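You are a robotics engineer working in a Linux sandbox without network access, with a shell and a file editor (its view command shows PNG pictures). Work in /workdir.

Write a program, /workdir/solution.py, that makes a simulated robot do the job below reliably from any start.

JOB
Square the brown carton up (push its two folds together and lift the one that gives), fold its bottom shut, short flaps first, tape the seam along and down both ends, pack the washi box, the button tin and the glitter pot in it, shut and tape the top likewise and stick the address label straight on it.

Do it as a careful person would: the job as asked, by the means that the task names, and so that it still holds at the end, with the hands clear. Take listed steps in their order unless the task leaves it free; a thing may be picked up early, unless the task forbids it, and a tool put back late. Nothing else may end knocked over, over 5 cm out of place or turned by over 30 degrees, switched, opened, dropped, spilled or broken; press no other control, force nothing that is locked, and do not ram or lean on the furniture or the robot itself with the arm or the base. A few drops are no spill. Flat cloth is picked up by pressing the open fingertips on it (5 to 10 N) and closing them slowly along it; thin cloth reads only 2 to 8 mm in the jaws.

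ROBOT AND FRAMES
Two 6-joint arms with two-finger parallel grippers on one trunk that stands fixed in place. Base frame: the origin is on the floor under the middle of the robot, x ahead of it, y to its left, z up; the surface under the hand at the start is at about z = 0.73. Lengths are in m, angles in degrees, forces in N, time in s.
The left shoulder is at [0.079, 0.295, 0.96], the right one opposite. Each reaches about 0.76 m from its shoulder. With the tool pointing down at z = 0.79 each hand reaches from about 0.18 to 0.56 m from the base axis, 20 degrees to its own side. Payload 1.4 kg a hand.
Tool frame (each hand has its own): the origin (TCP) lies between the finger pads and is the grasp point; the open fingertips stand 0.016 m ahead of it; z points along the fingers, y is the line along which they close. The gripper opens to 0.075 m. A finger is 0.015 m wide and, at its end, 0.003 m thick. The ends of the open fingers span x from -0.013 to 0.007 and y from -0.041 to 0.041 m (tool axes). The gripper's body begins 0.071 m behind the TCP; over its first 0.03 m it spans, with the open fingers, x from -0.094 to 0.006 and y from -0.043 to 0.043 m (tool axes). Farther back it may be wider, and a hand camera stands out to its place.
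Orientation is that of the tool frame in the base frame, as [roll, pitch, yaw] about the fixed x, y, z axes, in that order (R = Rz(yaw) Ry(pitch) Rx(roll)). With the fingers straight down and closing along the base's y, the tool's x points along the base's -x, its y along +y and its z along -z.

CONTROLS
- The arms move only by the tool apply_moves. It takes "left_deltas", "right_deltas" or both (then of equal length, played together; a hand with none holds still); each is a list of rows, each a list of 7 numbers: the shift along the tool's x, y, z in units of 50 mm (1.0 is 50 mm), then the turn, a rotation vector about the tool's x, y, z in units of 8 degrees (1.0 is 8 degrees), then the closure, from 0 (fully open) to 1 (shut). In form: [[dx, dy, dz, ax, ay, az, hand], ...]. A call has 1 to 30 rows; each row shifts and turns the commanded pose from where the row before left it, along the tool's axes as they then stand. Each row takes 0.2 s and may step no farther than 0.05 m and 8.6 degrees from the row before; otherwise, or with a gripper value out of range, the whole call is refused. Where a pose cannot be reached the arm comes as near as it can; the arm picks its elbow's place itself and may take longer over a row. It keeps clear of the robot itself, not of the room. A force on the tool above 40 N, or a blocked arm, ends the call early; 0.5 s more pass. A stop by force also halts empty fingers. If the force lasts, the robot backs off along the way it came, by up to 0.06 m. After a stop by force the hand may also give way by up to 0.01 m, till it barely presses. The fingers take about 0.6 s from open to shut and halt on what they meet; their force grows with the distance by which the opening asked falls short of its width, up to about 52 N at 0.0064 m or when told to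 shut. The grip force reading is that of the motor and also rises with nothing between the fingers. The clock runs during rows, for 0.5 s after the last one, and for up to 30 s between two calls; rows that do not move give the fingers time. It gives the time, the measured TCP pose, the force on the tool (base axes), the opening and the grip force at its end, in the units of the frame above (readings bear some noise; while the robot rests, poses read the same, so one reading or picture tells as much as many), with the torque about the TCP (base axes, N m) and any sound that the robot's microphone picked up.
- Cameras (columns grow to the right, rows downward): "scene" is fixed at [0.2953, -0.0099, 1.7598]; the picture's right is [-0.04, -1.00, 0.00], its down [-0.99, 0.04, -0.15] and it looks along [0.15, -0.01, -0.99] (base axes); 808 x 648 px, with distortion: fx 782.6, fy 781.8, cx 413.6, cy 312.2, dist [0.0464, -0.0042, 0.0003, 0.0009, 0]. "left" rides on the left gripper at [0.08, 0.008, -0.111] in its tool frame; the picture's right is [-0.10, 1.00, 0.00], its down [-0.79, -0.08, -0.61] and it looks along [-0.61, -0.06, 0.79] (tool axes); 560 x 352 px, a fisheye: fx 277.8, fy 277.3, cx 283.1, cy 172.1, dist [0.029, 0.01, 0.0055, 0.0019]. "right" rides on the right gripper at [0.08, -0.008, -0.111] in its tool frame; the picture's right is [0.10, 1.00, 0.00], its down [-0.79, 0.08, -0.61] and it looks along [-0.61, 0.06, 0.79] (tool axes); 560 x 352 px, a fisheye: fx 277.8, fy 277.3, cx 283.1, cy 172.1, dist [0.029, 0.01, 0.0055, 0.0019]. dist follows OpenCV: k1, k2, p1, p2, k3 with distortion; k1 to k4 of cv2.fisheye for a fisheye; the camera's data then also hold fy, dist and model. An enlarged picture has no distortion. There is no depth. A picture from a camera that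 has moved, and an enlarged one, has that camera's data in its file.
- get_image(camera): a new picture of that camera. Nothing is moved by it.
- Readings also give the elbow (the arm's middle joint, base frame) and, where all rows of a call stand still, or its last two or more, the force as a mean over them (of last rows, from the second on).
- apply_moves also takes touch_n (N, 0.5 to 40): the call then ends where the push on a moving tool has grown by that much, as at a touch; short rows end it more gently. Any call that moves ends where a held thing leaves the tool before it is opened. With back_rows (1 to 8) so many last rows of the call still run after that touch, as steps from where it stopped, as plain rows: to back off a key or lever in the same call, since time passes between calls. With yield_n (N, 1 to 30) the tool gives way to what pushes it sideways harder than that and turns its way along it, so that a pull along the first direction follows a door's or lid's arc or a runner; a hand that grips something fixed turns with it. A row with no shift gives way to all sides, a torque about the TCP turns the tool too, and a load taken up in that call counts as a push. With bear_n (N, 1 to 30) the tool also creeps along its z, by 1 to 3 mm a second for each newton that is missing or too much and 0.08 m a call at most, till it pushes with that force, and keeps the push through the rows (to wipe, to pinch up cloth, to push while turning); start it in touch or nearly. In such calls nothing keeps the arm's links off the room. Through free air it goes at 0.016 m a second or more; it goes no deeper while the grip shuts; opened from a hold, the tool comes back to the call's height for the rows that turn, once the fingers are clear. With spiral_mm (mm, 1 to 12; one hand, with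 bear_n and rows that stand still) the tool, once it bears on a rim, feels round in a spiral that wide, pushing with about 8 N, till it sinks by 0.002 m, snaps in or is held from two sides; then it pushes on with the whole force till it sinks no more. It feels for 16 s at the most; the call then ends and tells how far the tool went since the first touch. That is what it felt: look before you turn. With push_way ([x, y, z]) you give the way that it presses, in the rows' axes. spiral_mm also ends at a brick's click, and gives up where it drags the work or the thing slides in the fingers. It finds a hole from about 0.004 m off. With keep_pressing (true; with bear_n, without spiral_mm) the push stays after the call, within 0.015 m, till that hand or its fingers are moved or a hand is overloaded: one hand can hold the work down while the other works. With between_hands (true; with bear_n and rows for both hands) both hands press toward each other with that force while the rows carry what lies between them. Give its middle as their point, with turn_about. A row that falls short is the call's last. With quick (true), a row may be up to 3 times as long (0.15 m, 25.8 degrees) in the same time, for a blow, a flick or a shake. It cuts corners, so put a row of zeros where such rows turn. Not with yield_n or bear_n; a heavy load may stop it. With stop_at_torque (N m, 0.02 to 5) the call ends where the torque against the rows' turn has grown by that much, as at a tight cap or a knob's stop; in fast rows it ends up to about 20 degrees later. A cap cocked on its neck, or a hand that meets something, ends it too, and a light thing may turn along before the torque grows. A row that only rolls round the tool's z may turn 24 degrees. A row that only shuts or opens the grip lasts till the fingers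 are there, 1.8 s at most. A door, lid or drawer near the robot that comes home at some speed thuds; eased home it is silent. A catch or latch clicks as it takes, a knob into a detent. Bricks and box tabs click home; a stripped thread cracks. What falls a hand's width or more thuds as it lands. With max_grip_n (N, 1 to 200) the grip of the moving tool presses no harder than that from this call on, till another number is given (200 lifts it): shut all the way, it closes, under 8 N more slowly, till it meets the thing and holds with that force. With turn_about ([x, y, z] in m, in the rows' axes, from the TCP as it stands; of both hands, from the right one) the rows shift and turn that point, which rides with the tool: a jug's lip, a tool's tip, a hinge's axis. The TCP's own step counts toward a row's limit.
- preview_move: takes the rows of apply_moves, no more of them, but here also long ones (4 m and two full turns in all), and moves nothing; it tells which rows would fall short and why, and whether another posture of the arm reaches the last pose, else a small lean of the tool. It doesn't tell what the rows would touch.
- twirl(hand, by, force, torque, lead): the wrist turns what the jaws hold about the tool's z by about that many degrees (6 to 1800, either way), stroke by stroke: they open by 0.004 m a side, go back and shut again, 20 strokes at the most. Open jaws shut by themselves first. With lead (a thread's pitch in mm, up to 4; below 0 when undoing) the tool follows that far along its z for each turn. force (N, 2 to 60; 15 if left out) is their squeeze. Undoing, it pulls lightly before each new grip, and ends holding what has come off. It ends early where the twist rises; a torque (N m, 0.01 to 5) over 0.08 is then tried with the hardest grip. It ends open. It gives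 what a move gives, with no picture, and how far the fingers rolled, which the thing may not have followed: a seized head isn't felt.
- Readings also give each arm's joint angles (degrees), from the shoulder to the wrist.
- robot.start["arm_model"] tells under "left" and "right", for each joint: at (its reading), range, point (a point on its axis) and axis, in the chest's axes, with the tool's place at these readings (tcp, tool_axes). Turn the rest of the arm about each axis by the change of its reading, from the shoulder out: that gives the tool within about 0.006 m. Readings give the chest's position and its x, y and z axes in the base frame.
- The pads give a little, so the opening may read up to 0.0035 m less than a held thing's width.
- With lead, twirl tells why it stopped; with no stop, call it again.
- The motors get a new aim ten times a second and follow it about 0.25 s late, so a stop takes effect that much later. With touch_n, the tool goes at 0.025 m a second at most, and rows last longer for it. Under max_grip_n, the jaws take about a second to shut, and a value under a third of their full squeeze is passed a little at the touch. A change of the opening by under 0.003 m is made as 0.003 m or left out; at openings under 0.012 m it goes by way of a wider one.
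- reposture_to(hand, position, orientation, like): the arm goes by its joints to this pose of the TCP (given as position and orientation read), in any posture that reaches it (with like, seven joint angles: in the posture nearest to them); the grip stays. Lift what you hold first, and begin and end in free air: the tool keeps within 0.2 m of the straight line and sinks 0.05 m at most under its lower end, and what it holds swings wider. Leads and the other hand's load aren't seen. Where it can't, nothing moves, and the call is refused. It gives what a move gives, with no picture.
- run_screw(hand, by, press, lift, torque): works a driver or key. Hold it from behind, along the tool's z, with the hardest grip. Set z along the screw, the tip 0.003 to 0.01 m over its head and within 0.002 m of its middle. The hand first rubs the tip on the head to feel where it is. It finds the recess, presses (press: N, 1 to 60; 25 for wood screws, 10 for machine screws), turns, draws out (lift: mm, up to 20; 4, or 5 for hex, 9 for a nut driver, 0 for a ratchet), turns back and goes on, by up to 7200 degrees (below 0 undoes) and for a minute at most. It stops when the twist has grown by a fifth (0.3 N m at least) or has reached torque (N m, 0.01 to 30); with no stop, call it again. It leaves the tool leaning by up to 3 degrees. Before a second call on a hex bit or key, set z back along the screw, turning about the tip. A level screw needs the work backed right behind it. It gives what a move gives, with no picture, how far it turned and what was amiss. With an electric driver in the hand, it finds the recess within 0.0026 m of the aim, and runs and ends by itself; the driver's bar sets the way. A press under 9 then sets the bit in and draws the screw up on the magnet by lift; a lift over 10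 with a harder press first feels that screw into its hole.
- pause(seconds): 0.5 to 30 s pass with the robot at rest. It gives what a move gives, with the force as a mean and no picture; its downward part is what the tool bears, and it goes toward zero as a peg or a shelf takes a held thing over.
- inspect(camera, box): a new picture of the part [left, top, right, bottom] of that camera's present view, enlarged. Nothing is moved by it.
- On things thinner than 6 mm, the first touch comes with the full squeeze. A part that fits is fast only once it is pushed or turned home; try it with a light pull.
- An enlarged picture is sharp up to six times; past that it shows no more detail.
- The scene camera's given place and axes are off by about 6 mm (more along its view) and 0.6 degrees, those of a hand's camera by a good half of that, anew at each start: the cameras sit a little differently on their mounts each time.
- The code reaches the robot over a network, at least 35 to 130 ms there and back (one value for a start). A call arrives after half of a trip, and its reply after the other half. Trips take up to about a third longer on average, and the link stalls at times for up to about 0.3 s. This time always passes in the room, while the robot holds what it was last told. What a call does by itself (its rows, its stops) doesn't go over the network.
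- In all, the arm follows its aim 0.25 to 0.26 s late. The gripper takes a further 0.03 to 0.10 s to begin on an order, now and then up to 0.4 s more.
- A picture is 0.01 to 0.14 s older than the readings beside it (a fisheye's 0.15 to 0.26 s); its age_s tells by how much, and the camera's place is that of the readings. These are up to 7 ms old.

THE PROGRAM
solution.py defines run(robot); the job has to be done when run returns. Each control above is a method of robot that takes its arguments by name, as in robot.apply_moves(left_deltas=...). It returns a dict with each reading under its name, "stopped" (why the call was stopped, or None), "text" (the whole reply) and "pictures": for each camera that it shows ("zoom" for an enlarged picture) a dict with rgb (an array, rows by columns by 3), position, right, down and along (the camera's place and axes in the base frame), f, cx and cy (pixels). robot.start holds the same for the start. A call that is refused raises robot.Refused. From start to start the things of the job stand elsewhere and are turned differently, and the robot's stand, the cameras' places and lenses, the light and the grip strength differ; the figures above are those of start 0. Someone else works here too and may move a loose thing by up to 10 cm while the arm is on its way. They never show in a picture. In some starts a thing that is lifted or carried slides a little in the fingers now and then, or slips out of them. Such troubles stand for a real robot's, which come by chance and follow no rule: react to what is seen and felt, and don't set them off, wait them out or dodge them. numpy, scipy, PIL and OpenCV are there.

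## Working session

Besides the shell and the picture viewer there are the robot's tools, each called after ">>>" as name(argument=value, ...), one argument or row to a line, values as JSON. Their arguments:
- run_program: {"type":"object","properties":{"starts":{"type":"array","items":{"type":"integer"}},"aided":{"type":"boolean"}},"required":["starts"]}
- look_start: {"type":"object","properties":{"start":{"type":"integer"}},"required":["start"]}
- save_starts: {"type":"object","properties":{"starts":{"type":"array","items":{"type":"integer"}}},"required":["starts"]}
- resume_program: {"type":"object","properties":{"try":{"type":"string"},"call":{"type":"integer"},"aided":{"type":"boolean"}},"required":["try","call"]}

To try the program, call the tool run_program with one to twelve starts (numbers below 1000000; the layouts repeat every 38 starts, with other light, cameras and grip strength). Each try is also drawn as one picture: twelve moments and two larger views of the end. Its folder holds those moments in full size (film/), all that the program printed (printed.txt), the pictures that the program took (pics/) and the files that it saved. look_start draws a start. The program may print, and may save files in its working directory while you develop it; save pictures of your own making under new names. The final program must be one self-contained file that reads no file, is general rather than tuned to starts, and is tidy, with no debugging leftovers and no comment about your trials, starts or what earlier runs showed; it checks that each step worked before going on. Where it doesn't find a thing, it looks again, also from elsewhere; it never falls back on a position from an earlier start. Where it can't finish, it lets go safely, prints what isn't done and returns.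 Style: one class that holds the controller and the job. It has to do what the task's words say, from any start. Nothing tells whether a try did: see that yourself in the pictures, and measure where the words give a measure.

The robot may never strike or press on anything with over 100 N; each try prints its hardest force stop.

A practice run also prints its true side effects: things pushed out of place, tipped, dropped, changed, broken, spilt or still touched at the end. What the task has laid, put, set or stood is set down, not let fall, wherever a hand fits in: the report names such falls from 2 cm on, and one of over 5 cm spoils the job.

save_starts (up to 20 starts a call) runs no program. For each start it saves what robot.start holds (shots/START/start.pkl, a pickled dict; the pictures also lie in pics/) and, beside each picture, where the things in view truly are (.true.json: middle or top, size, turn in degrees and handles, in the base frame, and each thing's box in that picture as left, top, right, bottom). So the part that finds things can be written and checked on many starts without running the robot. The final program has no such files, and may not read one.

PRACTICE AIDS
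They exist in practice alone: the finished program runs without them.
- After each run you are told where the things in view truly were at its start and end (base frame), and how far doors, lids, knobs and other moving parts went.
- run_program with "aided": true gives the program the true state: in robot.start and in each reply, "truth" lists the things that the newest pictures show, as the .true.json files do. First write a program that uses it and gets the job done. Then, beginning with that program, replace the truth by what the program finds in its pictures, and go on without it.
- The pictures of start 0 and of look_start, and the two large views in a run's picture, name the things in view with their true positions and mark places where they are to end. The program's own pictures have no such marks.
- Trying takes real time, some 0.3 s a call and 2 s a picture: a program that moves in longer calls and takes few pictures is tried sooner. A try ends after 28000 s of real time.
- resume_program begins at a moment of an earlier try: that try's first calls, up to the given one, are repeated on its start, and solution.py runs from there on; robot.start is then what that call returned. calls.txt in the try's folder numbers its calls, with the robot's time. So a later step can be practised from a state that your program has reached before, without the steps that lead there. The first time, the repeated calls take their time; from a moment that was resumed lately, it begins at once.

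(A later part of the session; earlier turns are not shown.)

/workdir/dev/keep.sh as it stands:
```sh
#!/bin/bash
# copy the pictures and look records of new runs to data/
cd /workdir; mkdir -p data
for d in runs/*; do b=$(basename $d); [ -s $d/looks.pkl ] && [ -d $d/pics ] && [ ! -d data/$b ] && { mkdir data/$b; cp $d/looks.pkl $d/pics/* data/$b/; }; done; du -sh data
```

>>> run_program(
  starts=[79,80,99,100,103,104,106,109,110,111],
  aided=true,
)

```text
start 79: the program ran to its end; ended at 1498 s after 757 calls; force stops 0; side effects: none; picture: runs/105_start79/film.png
truly, at the start (base frame, m): brown carton middle [0.478, -0.199, 0.732], turned -78.0 degrees; washi box middle [0.681, 0.235, 0.75], turned 132.0 degrees; brown carton inside top [0.437, -0.208, 0.813], turned -78.0 degrees; button tin middle [0.653, 0.143, 0.752], turned 145.0 degrees; glitter pot middle [0.589, 0.206, 0.761], turned 135.0 degrees; address label middle [0.539, 0.091, 0.811], turned 135.0 degrees; brown carton left bottom flap middle [0.388, -0.188, 0.738], turned to 0.0 degrees (shut 90.0, open 0.0); brown carton front bottom flap middle [0.391, -0.218, 0.732], turned to 0.0 degrees (shut 90.0, open 0.0); brown carton left wall middle [0.471, -0.17, 0.738], turned to 2.0 degrees (shut 90.0, open 0.0); label feeder middle [0.521, 0.073, 0.773], turned 135.0 degrees; brown carton back bottom flap middle [0.425, -0.375, 0.741], turned to 0.0 degrees (shut 90.0, open 0.0); brown carton left top flap middle [0.554, -0.152, 0.738], turned to 0.0 degrees (shut 90.0, open 0.0); brown carton front top flap middle [0.565, -0.18, 0.732], turned to 0.0 degrees (shut 90.0, open 0.0); brown carton back wall middle [0.512, -0.356, 0.741], turned to 178.0 degrees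 (shut 90.0, open 0.0); brown carton back top flap middle [0.599, -0.337, 0.741], turned to 0.0 degrees (shut 90.0, open 0.0); card mat middle [0.59, 0.143, 0.733], turned 135.0 degrees
truly, at the end (base frame, m): brown carton middle [0.556, -0.165, 0.78], turned -72.0 degrees; washi box middle [0.5, -0.161, 0.75], turned -75.0 degrees; address label middle [0.446, -0.204, 0.83], turned -162.0 degrees; label feeder middle [0.521, 0.073, 0.773], turned 135.0 degrees
truly, parts that move: brown carton left bottom flap turns from 90 (shut) to 0 (open) degrees: 0 at the start, 0 to 131.8 on the way, 89.7 at the end; brown carton front bottom flap turns from 90 (shut) to 0 (open) degrees: 0 at the start, -1.5 to 90.3 on the way, 90 at the end; brown carton left wall turns from 90 (shut) to 0 (open) degrees: 2 at the start, 2 to 135 on the way, 89.9 at the end; brown carton back bottom flap turns from 90 (shut) to 0 (open) degrees: 0 at the start, -14 to 90.3 on the way, 90 at the end; brown carton left top flap turns from 90 (shut) to 0 (open) degrees: 0 at the start, 0 to 111.2 on the way, 90 at the end; brown carton front top flap turns from 90 (shut) to 0 (open) degrees: 0 at the start, -9.4 to 90.3 on the way, 90.2 at the end; brown carton back wall turns from 90 (shut) to 0 (open) degrees: 178 at the start, 45 to 178 on the way, 90.1 at the end; brown carton back top flap turns from 90 (shut) to 0 (open) degrees: 0 at the start, -9.7 to 90.3 on the way, 90.2 at the end

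start 80: the program ran to its end; ended at 1780 s after 1040 calls; force stops 1, the hardest at 40 N; side effects: none; picture: runs/105_start80/film.png
truly, at the start (base frame, m): brown carton middle [0.491, -0.227, 0.732], turned -67.0 degrees; washi box middle [0.673, 0.046, 0.75], turned 78.0 degrees; brown carton inside top [0.452, -0.243, 0.813], turned -67.0 degrees; button tin middle [0.582, 0.015, 0.752], turned 91.0 degrees; glitter pot middle [0.596, 0.104, 0.761], turned 81.0 degrees; address label middle [0.474, 0.078, 0.811], turned 81.0 degrees; label feeder middle [0.448, 0.082, 0.773], turned 81.0 degrees; brown carton left bottom flap middle [0.401, -0.232, 0.738], turned to 0.0 degrees (shut 90.0, open 0.0); brown carton front bottom flap middle [0.409, -0.262, 0.732], turned to 0.0 degrees (shut 90.0, open 0.0); brown carton left wall middle [0.479, -0.199, 0.738], turned to 2.0 degrees (shut 90.0, open 0.0); brown carton back bottom flap middle [0.471, -0.409, 0.741], turned to 0.0 degrees (shut 90.0, open 0.0); card mat middle [0.545, 0.067, 0.733], turned 81.0 degrees; brown carton left top flap middle [0.557, -0.166, 0.738], turned to 0.0 degrees (shut 90.0, open 0.0); brown carton back wall middle [0.553, -0.374, 0.741], turned to 178.0 degrees (shut 90.0, open 0.0); brown carton front top flap middle [0.573, -0.192, 0.732], turned to 0.0 degrees (shut 90.0, open 0.0); brown carton back top flap middle [0.635, -0.34, 0.741], turned to 0.0 degrees (shut 90.0, open 0.0)
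truly, at the end (base frame, m): brown carton middle [0.3, -0.157, 0.854], turned -88.0 degrees; washi box middle [0.673, 0.046, 0.75], turned 78.0 degrees; brown carton inside top [0.38, -0.154, 0.898], turned -88.0 degrees; button tin middle [0.582, 0.015, 0.752], turned 91.0 degrees; glitter pot middle [0.596, 0.104, 0.761], turned 81.0 degrees; address label middle [0.474, 0.078, 0.811], turned 81.0 degrees; label feeder middle [0.448, 0.082, 0.773], turned 81.0 degrees; brown carton left wall middle [0.377, -0.044, 0.856], turned to 88.7 degrees (shut 90.0, open 0.0); brown carton left bottom flap middle [0.376, -0.085, 0.904], turned to 85.5 degrees (shut 90.0, open 0.0)
truly, parts that move: brown carton left bottom flap turns from 90 (shut) to 0 (open) degrees: 0 at the start, 0 to 109.4 on the way, 85.5 at the end; brown carton front bottom flap turns from 90 (shut) to 0 (open) degrees: 0 at the start, -1.5 to 36.3 on the way, 18.6 at the end; brown carton left wall turns from 90 (shut) to 0 (open) degrees: 2 at the start, 2 to 135 on the way, 88.7 at the end; brown carton back bottom flap turns from 90 (shut) to 0 (open) degrees: 0 at the start, -20.9 to 90.3 on the way, 45.2 at the end; brown carton left top flap turns from 90 (shut) to 0 (open) degrees: 0 at the start, -1.9 to 2.9 on the way, -1.7 at the end; brown carton back wall turns from 90 (shut) to 0 (open) degrees: 178 at the start, 45 to 178 on the way, 91.3 at the end; brown carton front top flap turns from 90 (shut) to 0 (open) degrees: 0 at the start, -6.8 to 3.6 on the way, -0.1 at the end; brown carton back top flap turns from 90 (shut) to 0 (open) degrees: 0 at the start, 0 to 17.9 on the way, 6.4 at the end
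STOP taping did not work

start 99: the program ran to its end; ended at 1211 s after 647 calls; force stops 0; side effects: none; picture: runs/105_start99/film.png
truly, at the start (base frame, m): washi box middle [0.744, 0.171, 0.75], turned 117.0 degrees; brown carton inside top [0.441, -0.195, 0.813], turned -90.0 degrees; button tin middle [0.693, 0.09, 0.752], turned 130.0 degrees; glitter pot middle [0.648, 0.167, 0.761], turned 120.0 degrees; address label middle [0.57, 0.07, 0.811], turned 120.0 degrees; brown carton left bottom flap middle [0.399, -0.165, 0.738], turned to 0.0 degrees (shut 90.0, open 0.0); brown carton front bottom flap middle [0.395, -0.195, 0.732], turned to 0.0 degrees (shut 90.0, open 0.0); brown carton left wall middle [0.484, -0.165, 0.738], turned to 2.0 degrees (shut 90.0, open 0.0); brown carton back bottom flap middle [0.395, -0.355, 0.741], turned to 0.0 degrees (shut 90.0, open 0.0); brown carton right bottom flap middle [0.399, -0.385, 0.735], turned to -0.0 degrees (shut 90.0, open 0.0); label feeder middle [0.547, 0.057, 0.773], turned 120.0 degrees; brown carton back wall middle [0.484, -0.355, 0.741], turned to 178.0 degrees (shut 90.0, open 0.0); brown carton left top flap middle [0.568, -0.165, 0.738], turned to 0.0 degrees (shut 90.0, open 0.0); brown carton right wall middle [0.484, -0.385, 0.735], turned to 2.0 degrees (shut 90.0, open 0.0); brown carton front top flap middle [0.572, -0.195, 0.732], turned to 0.0 degrees (shut 90.0, open 0.0); brown carton back top flap middle [0.572, -0.355, 0.741], turned to 0.0 degrees (shut 90.0, open 0.0)
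truly, at the end (base frame, m): brown carton middle [0.476, -0.385, 0.78], turned 123.0 degrees; washi box middle [0.745, 0.172, 0.75], turned 117.0 degrees; button tin middle [0.694, 0.09, 0.752], turned 130.0 degrees; glitter pot middle [0.579, -0.326, 0.759], turned -82.0 degrees; address label middle [0.57, 0.071, 0.811], turned 120.0 degrees
truly, parts that move: brown carton left bottom flap turns from 90 (shut) to 0 (open) degrees: 0 at the start, 0 to 132.1 on the way, 89.9 at the end; brown carton front bottom flap turns from 90 (shut) to 0 (open) degrees: 0 at the start, -1.5 to 90.3 on the way, 90.2 at the end; brown carton left wall turns from 90 (shut) to 0 (open) degrees: 2 at the start, 2 to 135 on the way, 89.7 at the end; brown carton back bottom flap turns from 90 (shut) to 0 (open) degrees: 0 at the start, -22 to 90.3 on the way, 90.2 at the end; brown carton right bottom flap turns from 90 (shut) to 0 (open) degrees: -0 at the start, -0 to 117 on the way, 89.9 at the end; brown carton back wall turns from 90 (shut) to 0 (open) degrees: 178 at the start, 45 to 178 on the way, 90.3 at the end; brown carton left top flap turns from 90 (shut) to 0 (open) degrees: 0 at the start, 0 to 8.5 on the way, 0.1 at the end; brown carton right wall turns from 90 (shut) to 0 (open) degrees: 2 at the start, 2 to 135 on the way, 89.7 at the end
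STOP the button tin is not in the carton

start 100: the program ran to its end; ended at 704 s after 341 calls; force stops 0; side effects: none; picture: runs/105_start100/film.png
truly, at the start (base frame, m): washi box middle [0.672, 0.053, 0.75], turned 57.0 degrees; brown carton inside top [0.36, -0.184, 0.813], turned -92.0 degrees; button tin middle [0.576, 0.057, 0.752], turned 70.0 degrees; glitter pot middle [0.621, 0.135, 0.761], turned 60.0 degrees; address label middle [0.497, 0.155, 0.811], turned 60.0 degrees; brown carton left bottom flap middle [0.318, -0.152, 0.738], turned to 0.0 degrees (shut 90.0, open 0.0); brown carton front bottom flap middle [0.313, -0.182, 0.732], turned to 0.0 degrees (shut 90.0, open 0.0); brown carton left wall middle [0.403, -0.155, 0.738], turned to 2.0 degrees (shut 90.0, open 0.0); label feeder middle [0.475, 0.168, 0.773], turned 60.0 degrees; brown carton back bottom flap middle [0.308, -0.342, 0.741], turned to 0.0 degrees (shut 90.0, open 0.0); brown carton left top flap middle [0.488, -0.158, 0.738], turned to 0.0 degrees (shut 90.0, open 0.0); brown carton back wall middle [0.396, -0.345, 0.741], turned to 178.0 degrees (shut 90.0, open 0.0); brown carton right bottom flap middle [0.31, -0.372, 0.735], turned to -0.0 degrees (shut 90.0, open 0.0); brown carton front top flap middle [0.491, -0.188, 0.732], turned to 0.0 degrees (shut 90.0, open 0.0); brown carton right wall middle [0.395, -0.375, 0.735], turned to 2.0 degrees (shut 90.0, open 0.0); brown carton back top flap middle [0.485, -0.348, 0.741], turned to 0.0 degrees (shut 90.0, open 0.0)
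truly, at the end (base frame, m): brown carton middle [0.518, -0.167, 0.859], turned 104.0 degrees; washi box middle [0.672, 0.053, 0.75], turned 57.0 degrees; brown carton inside top [0.439, -0.188, 0.901], turned 104.0 degrees; button tin middle [0.576, 0.057, 0.752], turned 70.0 degrees; glitter pot middle [0.621, 0.135, 0.761], turned 60.0 degrees; address label middle [0.497, 0.155, 0.811], turned 60.0 degrees; label feeder middle [0.475, 0.168, 0.773], turned 60.0 degrees; brown carton right wall middle [0.411, -0.079, 0.859], turned to 89.4 degrees (shut 90.0, open 0.0)
truly, parts that move: brown carton left bottom flap turns from 90 (shut) to 0 (open) degrees: 0 at the start, 0 to 130.9 on the way, 90 at the end; brown carton front bottom flap turns from 90 (shut) to 0 (open) degrees: 0 at the start, -1.5 to 90.3 on the way, 90.3 at the end; brown carton left wall turns from 90 (shut) to 0 (open) degrees: 2 at the start, 2 to 135 on the way, 89.4 at the end; brown carton back bottom flap turns from 90 (shut) to 0 (open) degrees: 0 at the start, -19.1 to 90.3 on the way, 90.3 at the end; brown carton left top flap turns from 90 (shut) to 0 (open) degrees: 0 at the start, 0 to 0.6 on the way, 0.5 at the end; brown carton back wall turns from 90 (shut) to 0 (open) degrees: 178 at the start, 45 to 178 on the way, 90.6 at the end; brown carton right bottom flap turns from 90 (shut) to 0 (open) degrees: -0 at the start, -0 to 123.1 on the way, 90 at the end; brown carton front top flap turns from 90 (shut) to 0 (open) degrees: 0 at the start, -4.9 to 1.6 on the way, 0.2 at the end
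STOP moving the tape gun did not work

start 103: the program ran to its end; ended at 366 s after 205 calls; force stops 3, the hardest at 66 N; side effects: swap carton is still touched; picture: runs/105_start103/film.png
truly, at the start (base frame, m): brown carton middle [0.496, -0.191, 0.732], turned -81.0 degrees; washi box middle [0.71, 0.138, 0.75], turned 107.0 degrees; brown carton inside top [0.455, -0.198, 0.813], turned -81.0 degrees; button tin middle [0.646, 0.067, 0.752], turned 120.0 degrees; glitter pot middle [0.615, 0.151, 0.761], turned 110.0 degrees; address label middle [0.521, 0.069, 0.811], turned 110.0 degrees; label feeder middle [0.496, 0.06, 0.773], turned 110.0 degrees; brown carton left bottom flap middle [0.408, -0.176, 0.738], turned to 0.0 degrees (shut 90.0, open 0.0); brown carton front bottom flap middle [0.409, -0.206, 0.732], turned to 0.0 degrees (shut 90.0, open 0.0); brown carton left wall middle [0.491, -0.162, 0.738], turned to 2.0 degrees (shut 90.0, open 0.0); card mat middle [0.588, 0.094, 0.733], turned 110.0 degrees; brown carton back bottom flap middle [0.435, -0.364, 0.741], turned to 0.0 degrees (shut 90.0, open 0.0); brown carton left top flap middle [0.575, -0.148, 0.738], turned to 0.0 degrees (shut 90.0, open 0.0); brown carton front top flap middle [0.584, -0.177, 0.732], turned to 0.0 degrees (shut 90.0, open 0.0); brown carton back wall middle [0.523, -0.349, 0.741], turned to 178.0 degrees (shut 90.0, open 0.0)
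truly, at the end (base frame, m): brown carton middle [0.178, -0.037, 0.816], turned -90.0 degrees; washi box middle [0.71, 0.138, 0.75], turned 107.0 degrees; brown carton inside top [0.238, -0.037, 0.886], turned -90.0 degrees; button tin middle [0.646, 0.067, 0.752], turned 120.0 degrees; glitter pot middle [0.615, 0.151, 0.761], turned 110.0 degrees; address label middle [0.521, 0.069, 0.811], turned 110.0 degrees; brown carton left bottom flap middle [0.222, 0.075, 0.926], turned to 3.6 degrees (shut 90.0, open 0.0); brown carton left wall middle [0.254, 0.078, 0.847], turned to 92.0 degrees (shut 90.0, open 0.0); brown carton back bottom flap middle [0.295, -0.031, 0.96], turned to 1.5 degrees (shut 90.0, open 0.0); brown carton left top flap middle [0.286, 0.077, 0.768], turned to 1.2 degrees (shut 90.0, open 0.0); brown carton back wall middle [0.33, -0.031, 0.878], turned to 88.0 degrees (shut 90.0, open 0.0); brown carton front bottom flap middle [0.144, -0.037, 0.898], turned to -1.3 degrees (shut 90.0, open 0.0); brown carton back top flap middle [0.367, -0.031, 0.797], turned to -5.6 degrees (shut 90.0, open 0.0); label feeder middle [0.496, 0.06, 0.773], turned 110.0 degrees; brown carton right bottom flap middle [0.222, -0.131, 0.923], turned to 21.7 degrees (shut 90.0, open 0.0)
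truly, parts that move: brown carton left bottom flap turns from 90 (shut) to 0 (open) degrees: 0 at the start, 0 to 15.4 on the way, 3.6 at the end; brown carton front bottom flap turns from 90 (shut) to 0 (open) degrees: 0 at the start, -1.4 to 0.7 on the way, -1.3 at the end; brown carton left wall turns from 90 (shut) to 0 (open) degrees: 2 at the start, 2 to 135 on the way, 92 at the end; brown carton back bottom flap turns from 90 (shut) to 0 (open) degrees: 0 at the start, -10 to 1.5 on the way, 1.5 at the end; brown carton left top flap turns from 90 (shut) to 0 (open) degrees: 0 at the start, 0 to 1.6 on the way, 1.2 at the end; brown carton front top flap turns from 90 (shut) to 0 (open) degrees: 0 at the start, 0 to 2.5 on the way, 1.3 at the end; brown carton back wall turns from 90 (shut) to 0 (open) degrees: 178 at the start, 45 to 178 on the way, 88 at the end; brown carton back top flap turns from 90 (shut) to 0 (open) degrees: 0 at the start, -19.2 to 1.2 on the way, -5.6 at the end
STOP squaring the carton did not work

start 104: the program ran to its end; ended at 1442 s after 773 calls; force stops 1, the hardest at 41 N; side effects: none; picture: runs/105_start104/film.png
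truly, at the start (base frame, m): brown carton middle [0.471, -0.135, 0.732], turned -67.0 degrees; washi box middle [0.658, 0.101, 0.75], turned 71.0 degrees; brown carton inside top [0.432, -0.151, 0.813], turned -67.0 degrees; button tin middle [0.564, 0.081, 0.752], turned 84.0 degrees; glitter pot middle [0.588, 0.167, 0.761], turned 74.0 degrees; address label middle [0.464, 0.155, 0.811], turned 74.0 degrees; brown carton left bottom flap middle [0.381, -0.14, 0.738], turned to 0.0 degrees (shut 90.0, open 0.0); label feeder middle [0.439, 0.163, 0.773], turned 74.0 degrees; brown carton front bottom flap middle [0.389, -0.169, 0.732], turned to 0.0 degrees (shut 90.0, open 0.0); brown carton left wall middle [0.459, -0.107, 0.738], turned to 2.0 degrees (shut 90.0, open 0.0); card mat middle [0.533, 0.136, 0.733], turned 74.0 degrees; brown carton left top flap middle [0.538, -0.074, 0.738], turned to 0.0 degrees (shut 90.0, open 0.0); brown carton back bottom flap middle [0.45, -0.317, 0.741], turned to 0.0 degrees (shut 90.0, open 0.0); brown carton front top flap middle [0.553, -0.101, 0.732], turned to 0.0 degrees (shut 90.0, open 0.0); brown carton back wall middle [0.532, -0.282, 0.741], turned to 178.0 degrees (shut 90.0, open 0.0); brown carton back top flap middle [0.614, -0.248, 0.741], turned to 0.0 degrees (shut 90.0, open 0.0)
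truly, at the end (base frame, m): brown carton middle [0.534, -0.134, 0.78], turned -80.0 degrees; washi box middle [0.48, -0.127, 0.751], turned -78.0 degrees; brown carton inside top [0.453, -0.149, 0.738], turned -80.0 degrees; address label middle [0.418, -0.145, 0.83], turned 8.0 degrees; label feeder middle [0.438, 0.162, 0.773], turned 74.0 degrees; card mat middle [0.533, 0.136, 0.733], turned 74.0 degrees
truly, parts that move: brown carton left bottom flap turns from 90 (shut) to 0 (open) degrees: 0 at the start, 0 to 124.4 on the way, 89.7 at the end; brown carton front bottom flap turns from 90 (shut) to 0 (open) degrees: 0 at the start, -1.5 to 90.3 on the way, 90 at the end; brown carton left wall turns from 90 (shut) to 0 (open) degrees: 2 at the start, 2 to 135 on the way, 90 at the end; brown carton left top flap turns from 90 (shut) to 0 (open) degrees: 0 at the start, 0 to 114.2 on the way, 90 at the end; brown carton back bottom flap turns from 90 (shut) to 0 (open) degrees: 0 at the start, -19.3 to 90.3 on the way, 90 at the end; brown carton front top flap turns from 90 (shut) to 0 (open) degrees: 0 at the start, -2.3 to 90.3 on the way, 90.2 at the end; brown carton back wall turns from 90 (shut) to 0 (open) degrees: 178 at the start, 45 to 178 on the way, 90 at the end; brown carton back top flap turns from 90 (shut) to 0 (open) degrees: 0 at the start, -6.1 to 90.3 on the way, 90.3 at the end

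start 106: the program ran to its end; ended at 1233 s after 647 calls; force stops 0; side effects: none; picture: runs/105_start106/film.png
truly, at the start (base frame, m): brown carton middle [0.487, -0.065, 0.732], turned -109.0 degrees; washi box middle [0.624, 0.291, 0.75], turned 108.0 degrees; brown carton inside top [0.447, -0.052, 0.813], turned -109.0 degrees; button tin middle [0.561, 0.218, 0.752], turned 121.0 degrees; glitter pot middle [0.528, 0.302, 0.761], turned 111.0 degrees; address label middle [0.436, 0.217, 0.811], turned 111.0 degrees; brown carton back bottom flap middle [0.351, -0.189, 0.741], turned to 0.0 degrees (shut 90.0, open 0.0); brown carton front bottom flap middle [0.403, -0.037, 0.732], turned to 0.0 degrees (shut 90.0, open 0.0); brown carton left bottom flap middle [0.416, -0.01, 0.738], turned to 0.0 degrees (shut 90.0, open 0.0); brown carton back wall middle [0.436, -0.217, 0.741], turned to 178.0 degrees (shut 90.0, open 0.0); brown carton left wall middle [0.496, -0.037, 0.738], turned to 2.0 degrees (shut 90.0, open 0.0); label feeder middle [0.411, 0.208, 0.773], turned 111.0 degrees; brown carton back top flap middle [0.52, -0.245, 0.741], turned to 0.0 degrees (shut 90.0, open 0.0); brown carton front top flap middle [0.571, -0.094, 0.732], turned to 0.0 degrees (shut 90.0, open 0.0); brown carton left top flap middle [0.577, -0.064, 0.738], turned to 0.0 degrees (shut 90.0, open 0.0); card mat middle [0.503, 0.244, 0.733], turned 111.0 degrees
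truly, at the end (base frame, m): brown carton middle [0.536, -0.133, 0.78], turned -75.0 degrees; washi box middle [0.481, -0.131, 0.751], turned -76.0 degrees; brown carton inside top [0.457, -0.154, 0.738], turned -75.0 degrees; address label middle [0.436, 0.217, 0.811], turned 111.0 degrees; label feeder middle [0.411, 0.208, 0.773], turned 111.0 degrees; card mat middle [0.503, 0.243, 0.733], turned 111.0 degrees
truly, parts that move: brown carton back bottom flap turns from 90 (shut) to 0 (open) degrees: 0 at the start, -20.9 to 90.3 on the way, 90 at the end; brown carton front bottom flap turns from 90 (shut) to 0 (open) degrees: 0 at the start, -1.5 to 90.3 on the way, 90 at the end; brown carton left bottom flap turns from 90 (shut) to 0 (open) degrees: 0 at the start, 0 to 123.4 on the way, 89.7 at the end; brown carton back wall turns from 90 (shut) to 0 (open) degrees: 178 at the start, 45 to 178 on the way, 90.7 at the end; brown carton left wall turns from 90 (shut) to 0 (open) degrees: 2 at the start, 2 to 135 on the way, 89.3 at the end; brown carton back top flap turns from 90 (shut) to 0 (open) degrees: 0 at the start, -10.3 to 90.3 on the way, 90.3 at the end; brown carton front top flap turns from 90 (shut) to 0 (open) degrees: 0 at the start, -2.3 to 90.3 on the way, 90.3 at the end; brown carton left top flap turns from 90 (shut) to 0 (open) degrees: 0 at the start, 0 to 111 on the way, 90 at the end
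STOP the label is out of reach

start 109: the program ran to its end; ended at 1375 s after 690 calls; force stops 0; side effects: none; picture: runs/105_start109/film.png
truly, at the start (base frame, m): brown carton middle [0.482, -0.089, 0.732], turned -76.0 degrees; washi box middle [0.673, 0.277, 0.75], turned 117.0 degrees; brown carton inside top [0.441, -0.099, 0.813], turned -76.0 degrees; button tin middle [0.622, 0.196, 0.752], turned 130.0 degrees; glitter pot middle [0.577, 0.274, 0.761], turned 120.0 degrees; address label middle [0.498, 0.177, 0.811], turned 120.0 degrees; label feeder middle [0.476, 0.164, 0.773], turned 120.0 degrees; brown carton left bottom flap middle [0.392, -0.081, 0.738], turned to 0.0 degrees (shut 90.0, open 0.0); brown carton front bottom flap middle [0.396, -0.111, 0.732], turned to 0.0 degrees (shut 90.0, open 0.0); brown carton left wall middle [0.474, -0.06, 0.738], turned to 2.0 degrees (shut 90.0, open 0.0); brown carton back bottom flap middle [0.435, -0.266, 0.741], turned to 0.0 degrees (shut 90.0, open 0.0); card mat middle [0.561, 0.213, 0.733], turned 120.0 degrees; brown carton back wall middle [0.521, -0.244, 0.741], turned to 178.0 degrees (shut 90.0, open 0.0); brown carton left top flap middle [0.556, -0.039, 0.738], turned to 0.0 degrees (shut 90.0, open 0.0); brown carton front top flap middle [0.568, -0.067, 0.732], turned to 0.0 degrees (shut 90.0, open 0.0); brown carton back top flap middle [0.608, -0.222, 0.741], turned to 0.0 degrees (shut 90.0, open 0.0)
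truly, at the end (base frame, m): brown carton middle [0.562, -0.122, 0.78], turned -71.0 degrees; washi box middle [0.505, -0.119, 0.75], turned -73.0 degrees; address label middle [0.449, -0.163, 0.83], turned -163.0 degrees; label feeder middle [0.476, 0.163, 0.773], turned 120.0 degrees; card mat middle [0.561, 0.212, 0.733], turned 120.0 degrees
truly, parts that move: brown carton left bottom flap turns from 90 (shut) to 0 (open) degrees: 0 at the start, 0 to 132.8 on the way, 89.7 at the end; brown carton front bottom flap turns from 90 (shut) to 0 (open) degrees: 0 at the start, -1.5 to 90.3 on the way, 90 at the end; brown carton left wall turns from 90 (shut) to 0 (open) degrees: 2 at the start, 2 to 135 on the way, 90 at the end; brown carton back bottom flap turns from 90 (shut) to 0 (open) degrees: 0 at the start, -21.4 to 90.3 on the way, 90 at the end; brown carton back wall turns from 90 (shut) to 0 (open) degrees: 178 at the start, 45 to 178 on the way, 90 at the end; brown carton left top flap turns from 90 (shut) to 0 (open) degrees: 0 at the start, 0 to 111.3 on the way, 89.9 at the end; brown carton front top flap turns from 90 (shut) to 0 (open) degrees: 0 at the start, -9.6 to 90.3 on the way, 90.2 at the end; brown carton back top flap turns from 90 (shut) to 0 (open) degrees: 0 at the start, -8.1 to 90.3 on the way, 90.2 at the end

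start 110: the program ran to its end; ended at 1216 s after 647 calls; force stops 7, the hardest at 46 N; side effects: none; picture: runs/105_start110/film.png
truly, at the start (base frame, m): brown carton middle [0.463, -0.236, 0.732], turned -88.0 degrees; washi box middle [0.615, 0.149, 0.75], turned 87.0 degrees; brown carton inside top [0.421, -0.238, 0.813], turned -88.0 degrees; button tin middle [0.53, 0.104, 0.752], turned 100.0 degrees; glitter pot middle [0.53, 0.194, 0.761], turned 90.0 degrees; address label middle [0.413, 0.15, 0.811], turned 90.0 degrees; brown carton left bottom flap middle [0.377, -0.209, 0.738], turned to 0.0 degrees (shut 90.0, open 0.0); label feeder middle [0.387, 0.15, 0.773], turned 90.0 degrees; brown carton front bottom flap middle [0.375, -0.239, 0.732], turned to 0.0 degrees (shut 90.0, open 0.0); brown carton left wall middle [0.462, -0.206, 0.738], turned to 2.0 degrees (shut 90.0, open 0.0); brown carton left top flap middle [0.547, -0.203, 0.738], turned to 0.0 degrees (shut 90.0, open 0.0); brown carton back bottom flap middle [0.38, -0.399, 0.741], turned to 0.0 degrees (shut 90.0, open 0.0); brown carton front top flap middle [0.552, -0.233, 0.732], turned to 0.0 degrees (shut 90.0, open 0.0); card mat middle [0.485, 0.149, 0.733], turned 90.0 degrees; brown carton back wall middle [0.469, -0.396, 0.741], turned to 178.0 degrees (shut 90.0, open 0.0); brown carton right bottom flap middle [0.385, -0.429, 0.735], turned to -0.0 degrees (shut 90.0, open 0.0)
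truly, at the end (base frame, m): brown carton middle [0.409, -0.122, 0.78], turned 94.0 degrees; washi box middle [0.459, -0.143, 0.751], turned 89.0 degrees; brown carton inside top [0.49, -0.117, 0.738], turned 94.0 degrees; address label middle [0.413, 0.149, 0.811], turned 90.0 degrees; label feeder middle [0.387, 0.15, 0.773], turned 90.0 degrees; card mat middle [0.485, 0.149, 0.733], turned 90.0 degrees; brown carton right top flap middle [0.483, -0.007, 0.865], turned to 1.3 degrees (shut 90.0, open 0.0); brown carton right wall middle [0.483, -0.006, 0.78], turned to 90.3 degrees (shut 90.0, open 0.0)
truly, parts that move: brown carton left bottom flap turns from 90 (shut) to 0 (open) degrees: 0 at the start, 0 to 136.7 on the way, 89.8 at the end; brown carton front bottom flap turns from 90 (shut) to 0 (open) degrees: 0 at the start, -1.3 to 90.3 on the way, 90 at the end; brown carton left wall turns from 90 (shut) to 0 (open) degrees: 2 at the start, 2 to 135 on the way, 90.3 at the end; brown carton left top flap turns from 90 (shut) to 0 (open) degrees: 0 at the start, -0.4 to 2.2 on the way, 1.4 at the end; brown carton back bottom flap turns from 90 (shut) to 0 (open) degrees: 0 at the start, -21.6 to 90.3 on the way, 90.1 at the end; brown carton front top flap turns from 90 (shut) to 0 (open) degrees: 0 at the start, -19.3 to 1.7 on the way, -3.8 at the end; brown carton back wall turns from 90 (shut) to 0 (open) degrees: 178 at the start, 45 to 178 on the way, 89.7 at the end; brown carton right bottom flap turns from 90 (shut) to 0 (open) degrees: -0 at the start, -0 to 122.8 on the way, 89.8 at the end
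STOP folding the short flaps did not work

start 111: the program ran to its end; ended at 1075 s after 577 calls; force stops 7, the hardest at 46 N; side effects: none; picture: runs/105_start111/film.png
truly, at the start (base frame, m): brown carton middle [0.433, -0.107, 0.732], turned -63.0 degrees; washi box middle [0.671, 0.209, 0.75], turned 91.0 degrees; brown carton inside top [0.396, -0.126, 0.813], turned -63.0 degrees; button tin middle [0.59, 0.157, 0.752], turned 104.0 degrees; glitter pot middle [0.583, 0.247, 0.761], turned 94.0 degrees; address label middle [0.47, 0.194, 0.811], turned 94.0 degrees; brown carton left bottom flap middle [0.344, -0.118, 0.738], turned to 0.0 degrees (shut 90.0, open 0.0); brown carton front bottom flap middle [0.354, -0.147, 0.732], turned to 0.0 degrees (shut 90.0, open 0.0); brown carton left wall middle [0.42, -0.08, 0.738], turned to 2.0 degrees (shut 90.0, open 0.0); label feeder middle [0.444, 0.192, 0.773], turned 94.0 degrees; brown carton back bottom flap middle [0.426, -0.29, 0.741], turned to 0.0 degrees (shut 90.0, open 0.0); brown carton left top flap middle [0.496, -0.042, 0.738], turned to 0.0 degrees (shut 90.0, open 0.0); brown carton front top flap middle [0.513, -0.067, 0.732], turned to 0.0 degrees (shut 90.0, open 0.0); brown carton back wall middle [0.505, -0.25, 0.741], turned to 178.0 degrees (shut 90.0, open 0.0); card mat middle [0.541, 0.199, 0.733], turned 94.0 degrees; brown carton back top flap middle [0.585, -0.21, 0.741], turned to 0.0 degrees (shut 90.0, open 0.0)
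truly, at the end (base frame, m): brown carton middle [0.391, -0.179, 0.78], turned 106.0 degrees; washi box middle [0.45, -0.184, 0.751], turned 107.0 degrees; brown carton inside top [0.47, -0.157, 0.738], turned 106.0 degrees; button tin middle [0.432, -0.106, 0.753], turned 118.0 degrees; glitter pot middle [0.514, -0.155, 0.759], turned 169.0 degrees; address label middle [0.47, 0.194, 0.811], turned 94.0 degrees; label feeder middle [0.444, 0.192, 0.773], turned 94.0 degrees; brown carton right top flap middle [0.441, -0.051, 0.865], turned to 1.5 degrees (shut 90.0, open 0.0); card mat middle [0.541, 0.199, 0.733], turned 94.0 degrees
truly, parts that move: brown carton left bottom flap turns from 90 (shut) to 0 (open) degrees: 0 at the start, 0 to 129.3 on the way, 89.9 at the end; brown carton front bottom flap turns from 90 (shut) to 0 (open) degrees: 0 at the start, 0 to 90.3 on the way, 90.2 at the end; brown carton left wall turns from 90 (shut) to 0 (open) degrees: 2 at the start, 2 to 135 on the way, 90.5 at the end; brown carton back bottom flap turns from 90 (shut) to 0 (open) degrees: 0 at the start, -20.4 to 90.3 on the way, 90.2 at the end; brown carton left top flap turns from 90 (shut) to 0 (open) degrees: 0 at the start, -0.1 to 2.2 on the way, 1.4 at the end; brown carton front top flap turns from 90 (shut) to 0 (open) degrees: 0 at the start, -20.9 to 1.2 on the way, -7.5 at the end; brown carton back wall turns from 90 (shut) to 0 (open) degrees: 178 at the start, 45 to 178 on the way, 89.5 at the end; brown carton back top flap turns from 90 (shut) to 0 (open) degrees: 0 at the start, 0 to 18.6 on the way, 5.2 at the end
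STOP folding the short flaps did not work
```

```bash
cd /workdir && dev/keep.sh; dev/drops 105
```

```text
1.9G	data
== 105_start100
175 346 tape_half:mo r [484 -351 875] e [1 5 91] [1 -1 0] F [-1 0 -1] o 0 m; trouble taping stopped in row 10 (right hand): the held thing left the too; flipped [436 -703] 112 err [-1 -3 1] -2 176; flipped [438 -705] 112 err [1 -5 1] -2 176; None true [437 -700 751] 114.0 176; trouble moving the tape the tape is not where it was; flipped [439 -703] 113 err [2 -3 1] -1 176; None true [437 -700 751] 114.0 176; trouble 

== 105_start103
141 222 slide_fla:sw l [800 310 819] e [-8 -1 21] [1 2 0] F [10 1 -2] o 0 m;141 222 slide_fla:sw r [786 -101 834] e [25 -76 39] [-1 0 -6] F [-5 -1 1] o; trouble squaring the carton stopped in row 7 (right hand): the arm was blo;151 246 slide_fla:sw l [804 311 790] e [-5 0 -9] [1 2 0] F [8 1 -3] o 0 m 2;151 246 slide_fla:sw r [764 -27 813] e [3 -3 18] [0 0 0] F [-4 -1 2] o 0 m ; trouble squaring the carton stopped in 

== 105_start104
 99 131 raise_fol:mo l [390 -26 732] e [-1 -4 7] [-2 0 -1] F [0 1 3] o 0 m ; 99 131 raise_fol:mo r [398 -409 739] e [8 -7 -2] [-4 -2 0] F [4 -2 -3] o 4; trouble squaring the carton stopped in row 4 (left hand): the force on the; trouble sticking the label on a pose was out of reach;

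== 105_start106

== 105_start109

== 105_start110
 trouble taping the roller did not get over the edge;554 1042 fold_shor:th l [440 -34 834] e [1 47 45] [12 3 6] F [0 7 6] o 0 m ;554 1042 fold_shor:th r [501 -248 843] e [33 -40 54] [-11 -8 -2] F [0 -7 3]; trouble folding the short flaps stopped in row 18 (right hand): the force ;574 1082 fold_shor:th l [433 -29 834] e [-7 52 45] [13 4 4] F [0 7 -2] o 10;574 1082 fold_shor:th r [488 -249 844] e [26 -39 55] [-11 -7 -1

== 105_start111
502 946 fold_shor:th l [402 -44 852] e [-15 45 64] [10 5 3] F [2 1 3] o 0 m;502 946 fold_shor:th r [489 -255 862] e [32 -43 74] [-10 -9 -1] F [-3 -4 -1; trouble folding the short flaps stopped in row 14 (left hand): the force o;513 966 fold_shor:th l [405 -43 853] e [-17 49 65] [11 5 3] F [3 2 3] o 0 m;513 966 fold_shor:th r [487 -255 861] e [26 -40 73] [-10 -7 -1] F [-5 -4 1]; trouble folding the short flaps stopped

== 105_start79

== 105_start80
 34 54 grip_gun:gr r [534 -606 760] e [28 -2 23] [1 -7 1] F [3 -2 -1] o 44 ; trouble moving the tape stopped in row 1 (right hand): the force on th; trouble squaring the carton the carton did not open; trouble taping the roller ran off the carton; trouble taping the roller did not get over the edge;DRAG;

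== 105_start99
```

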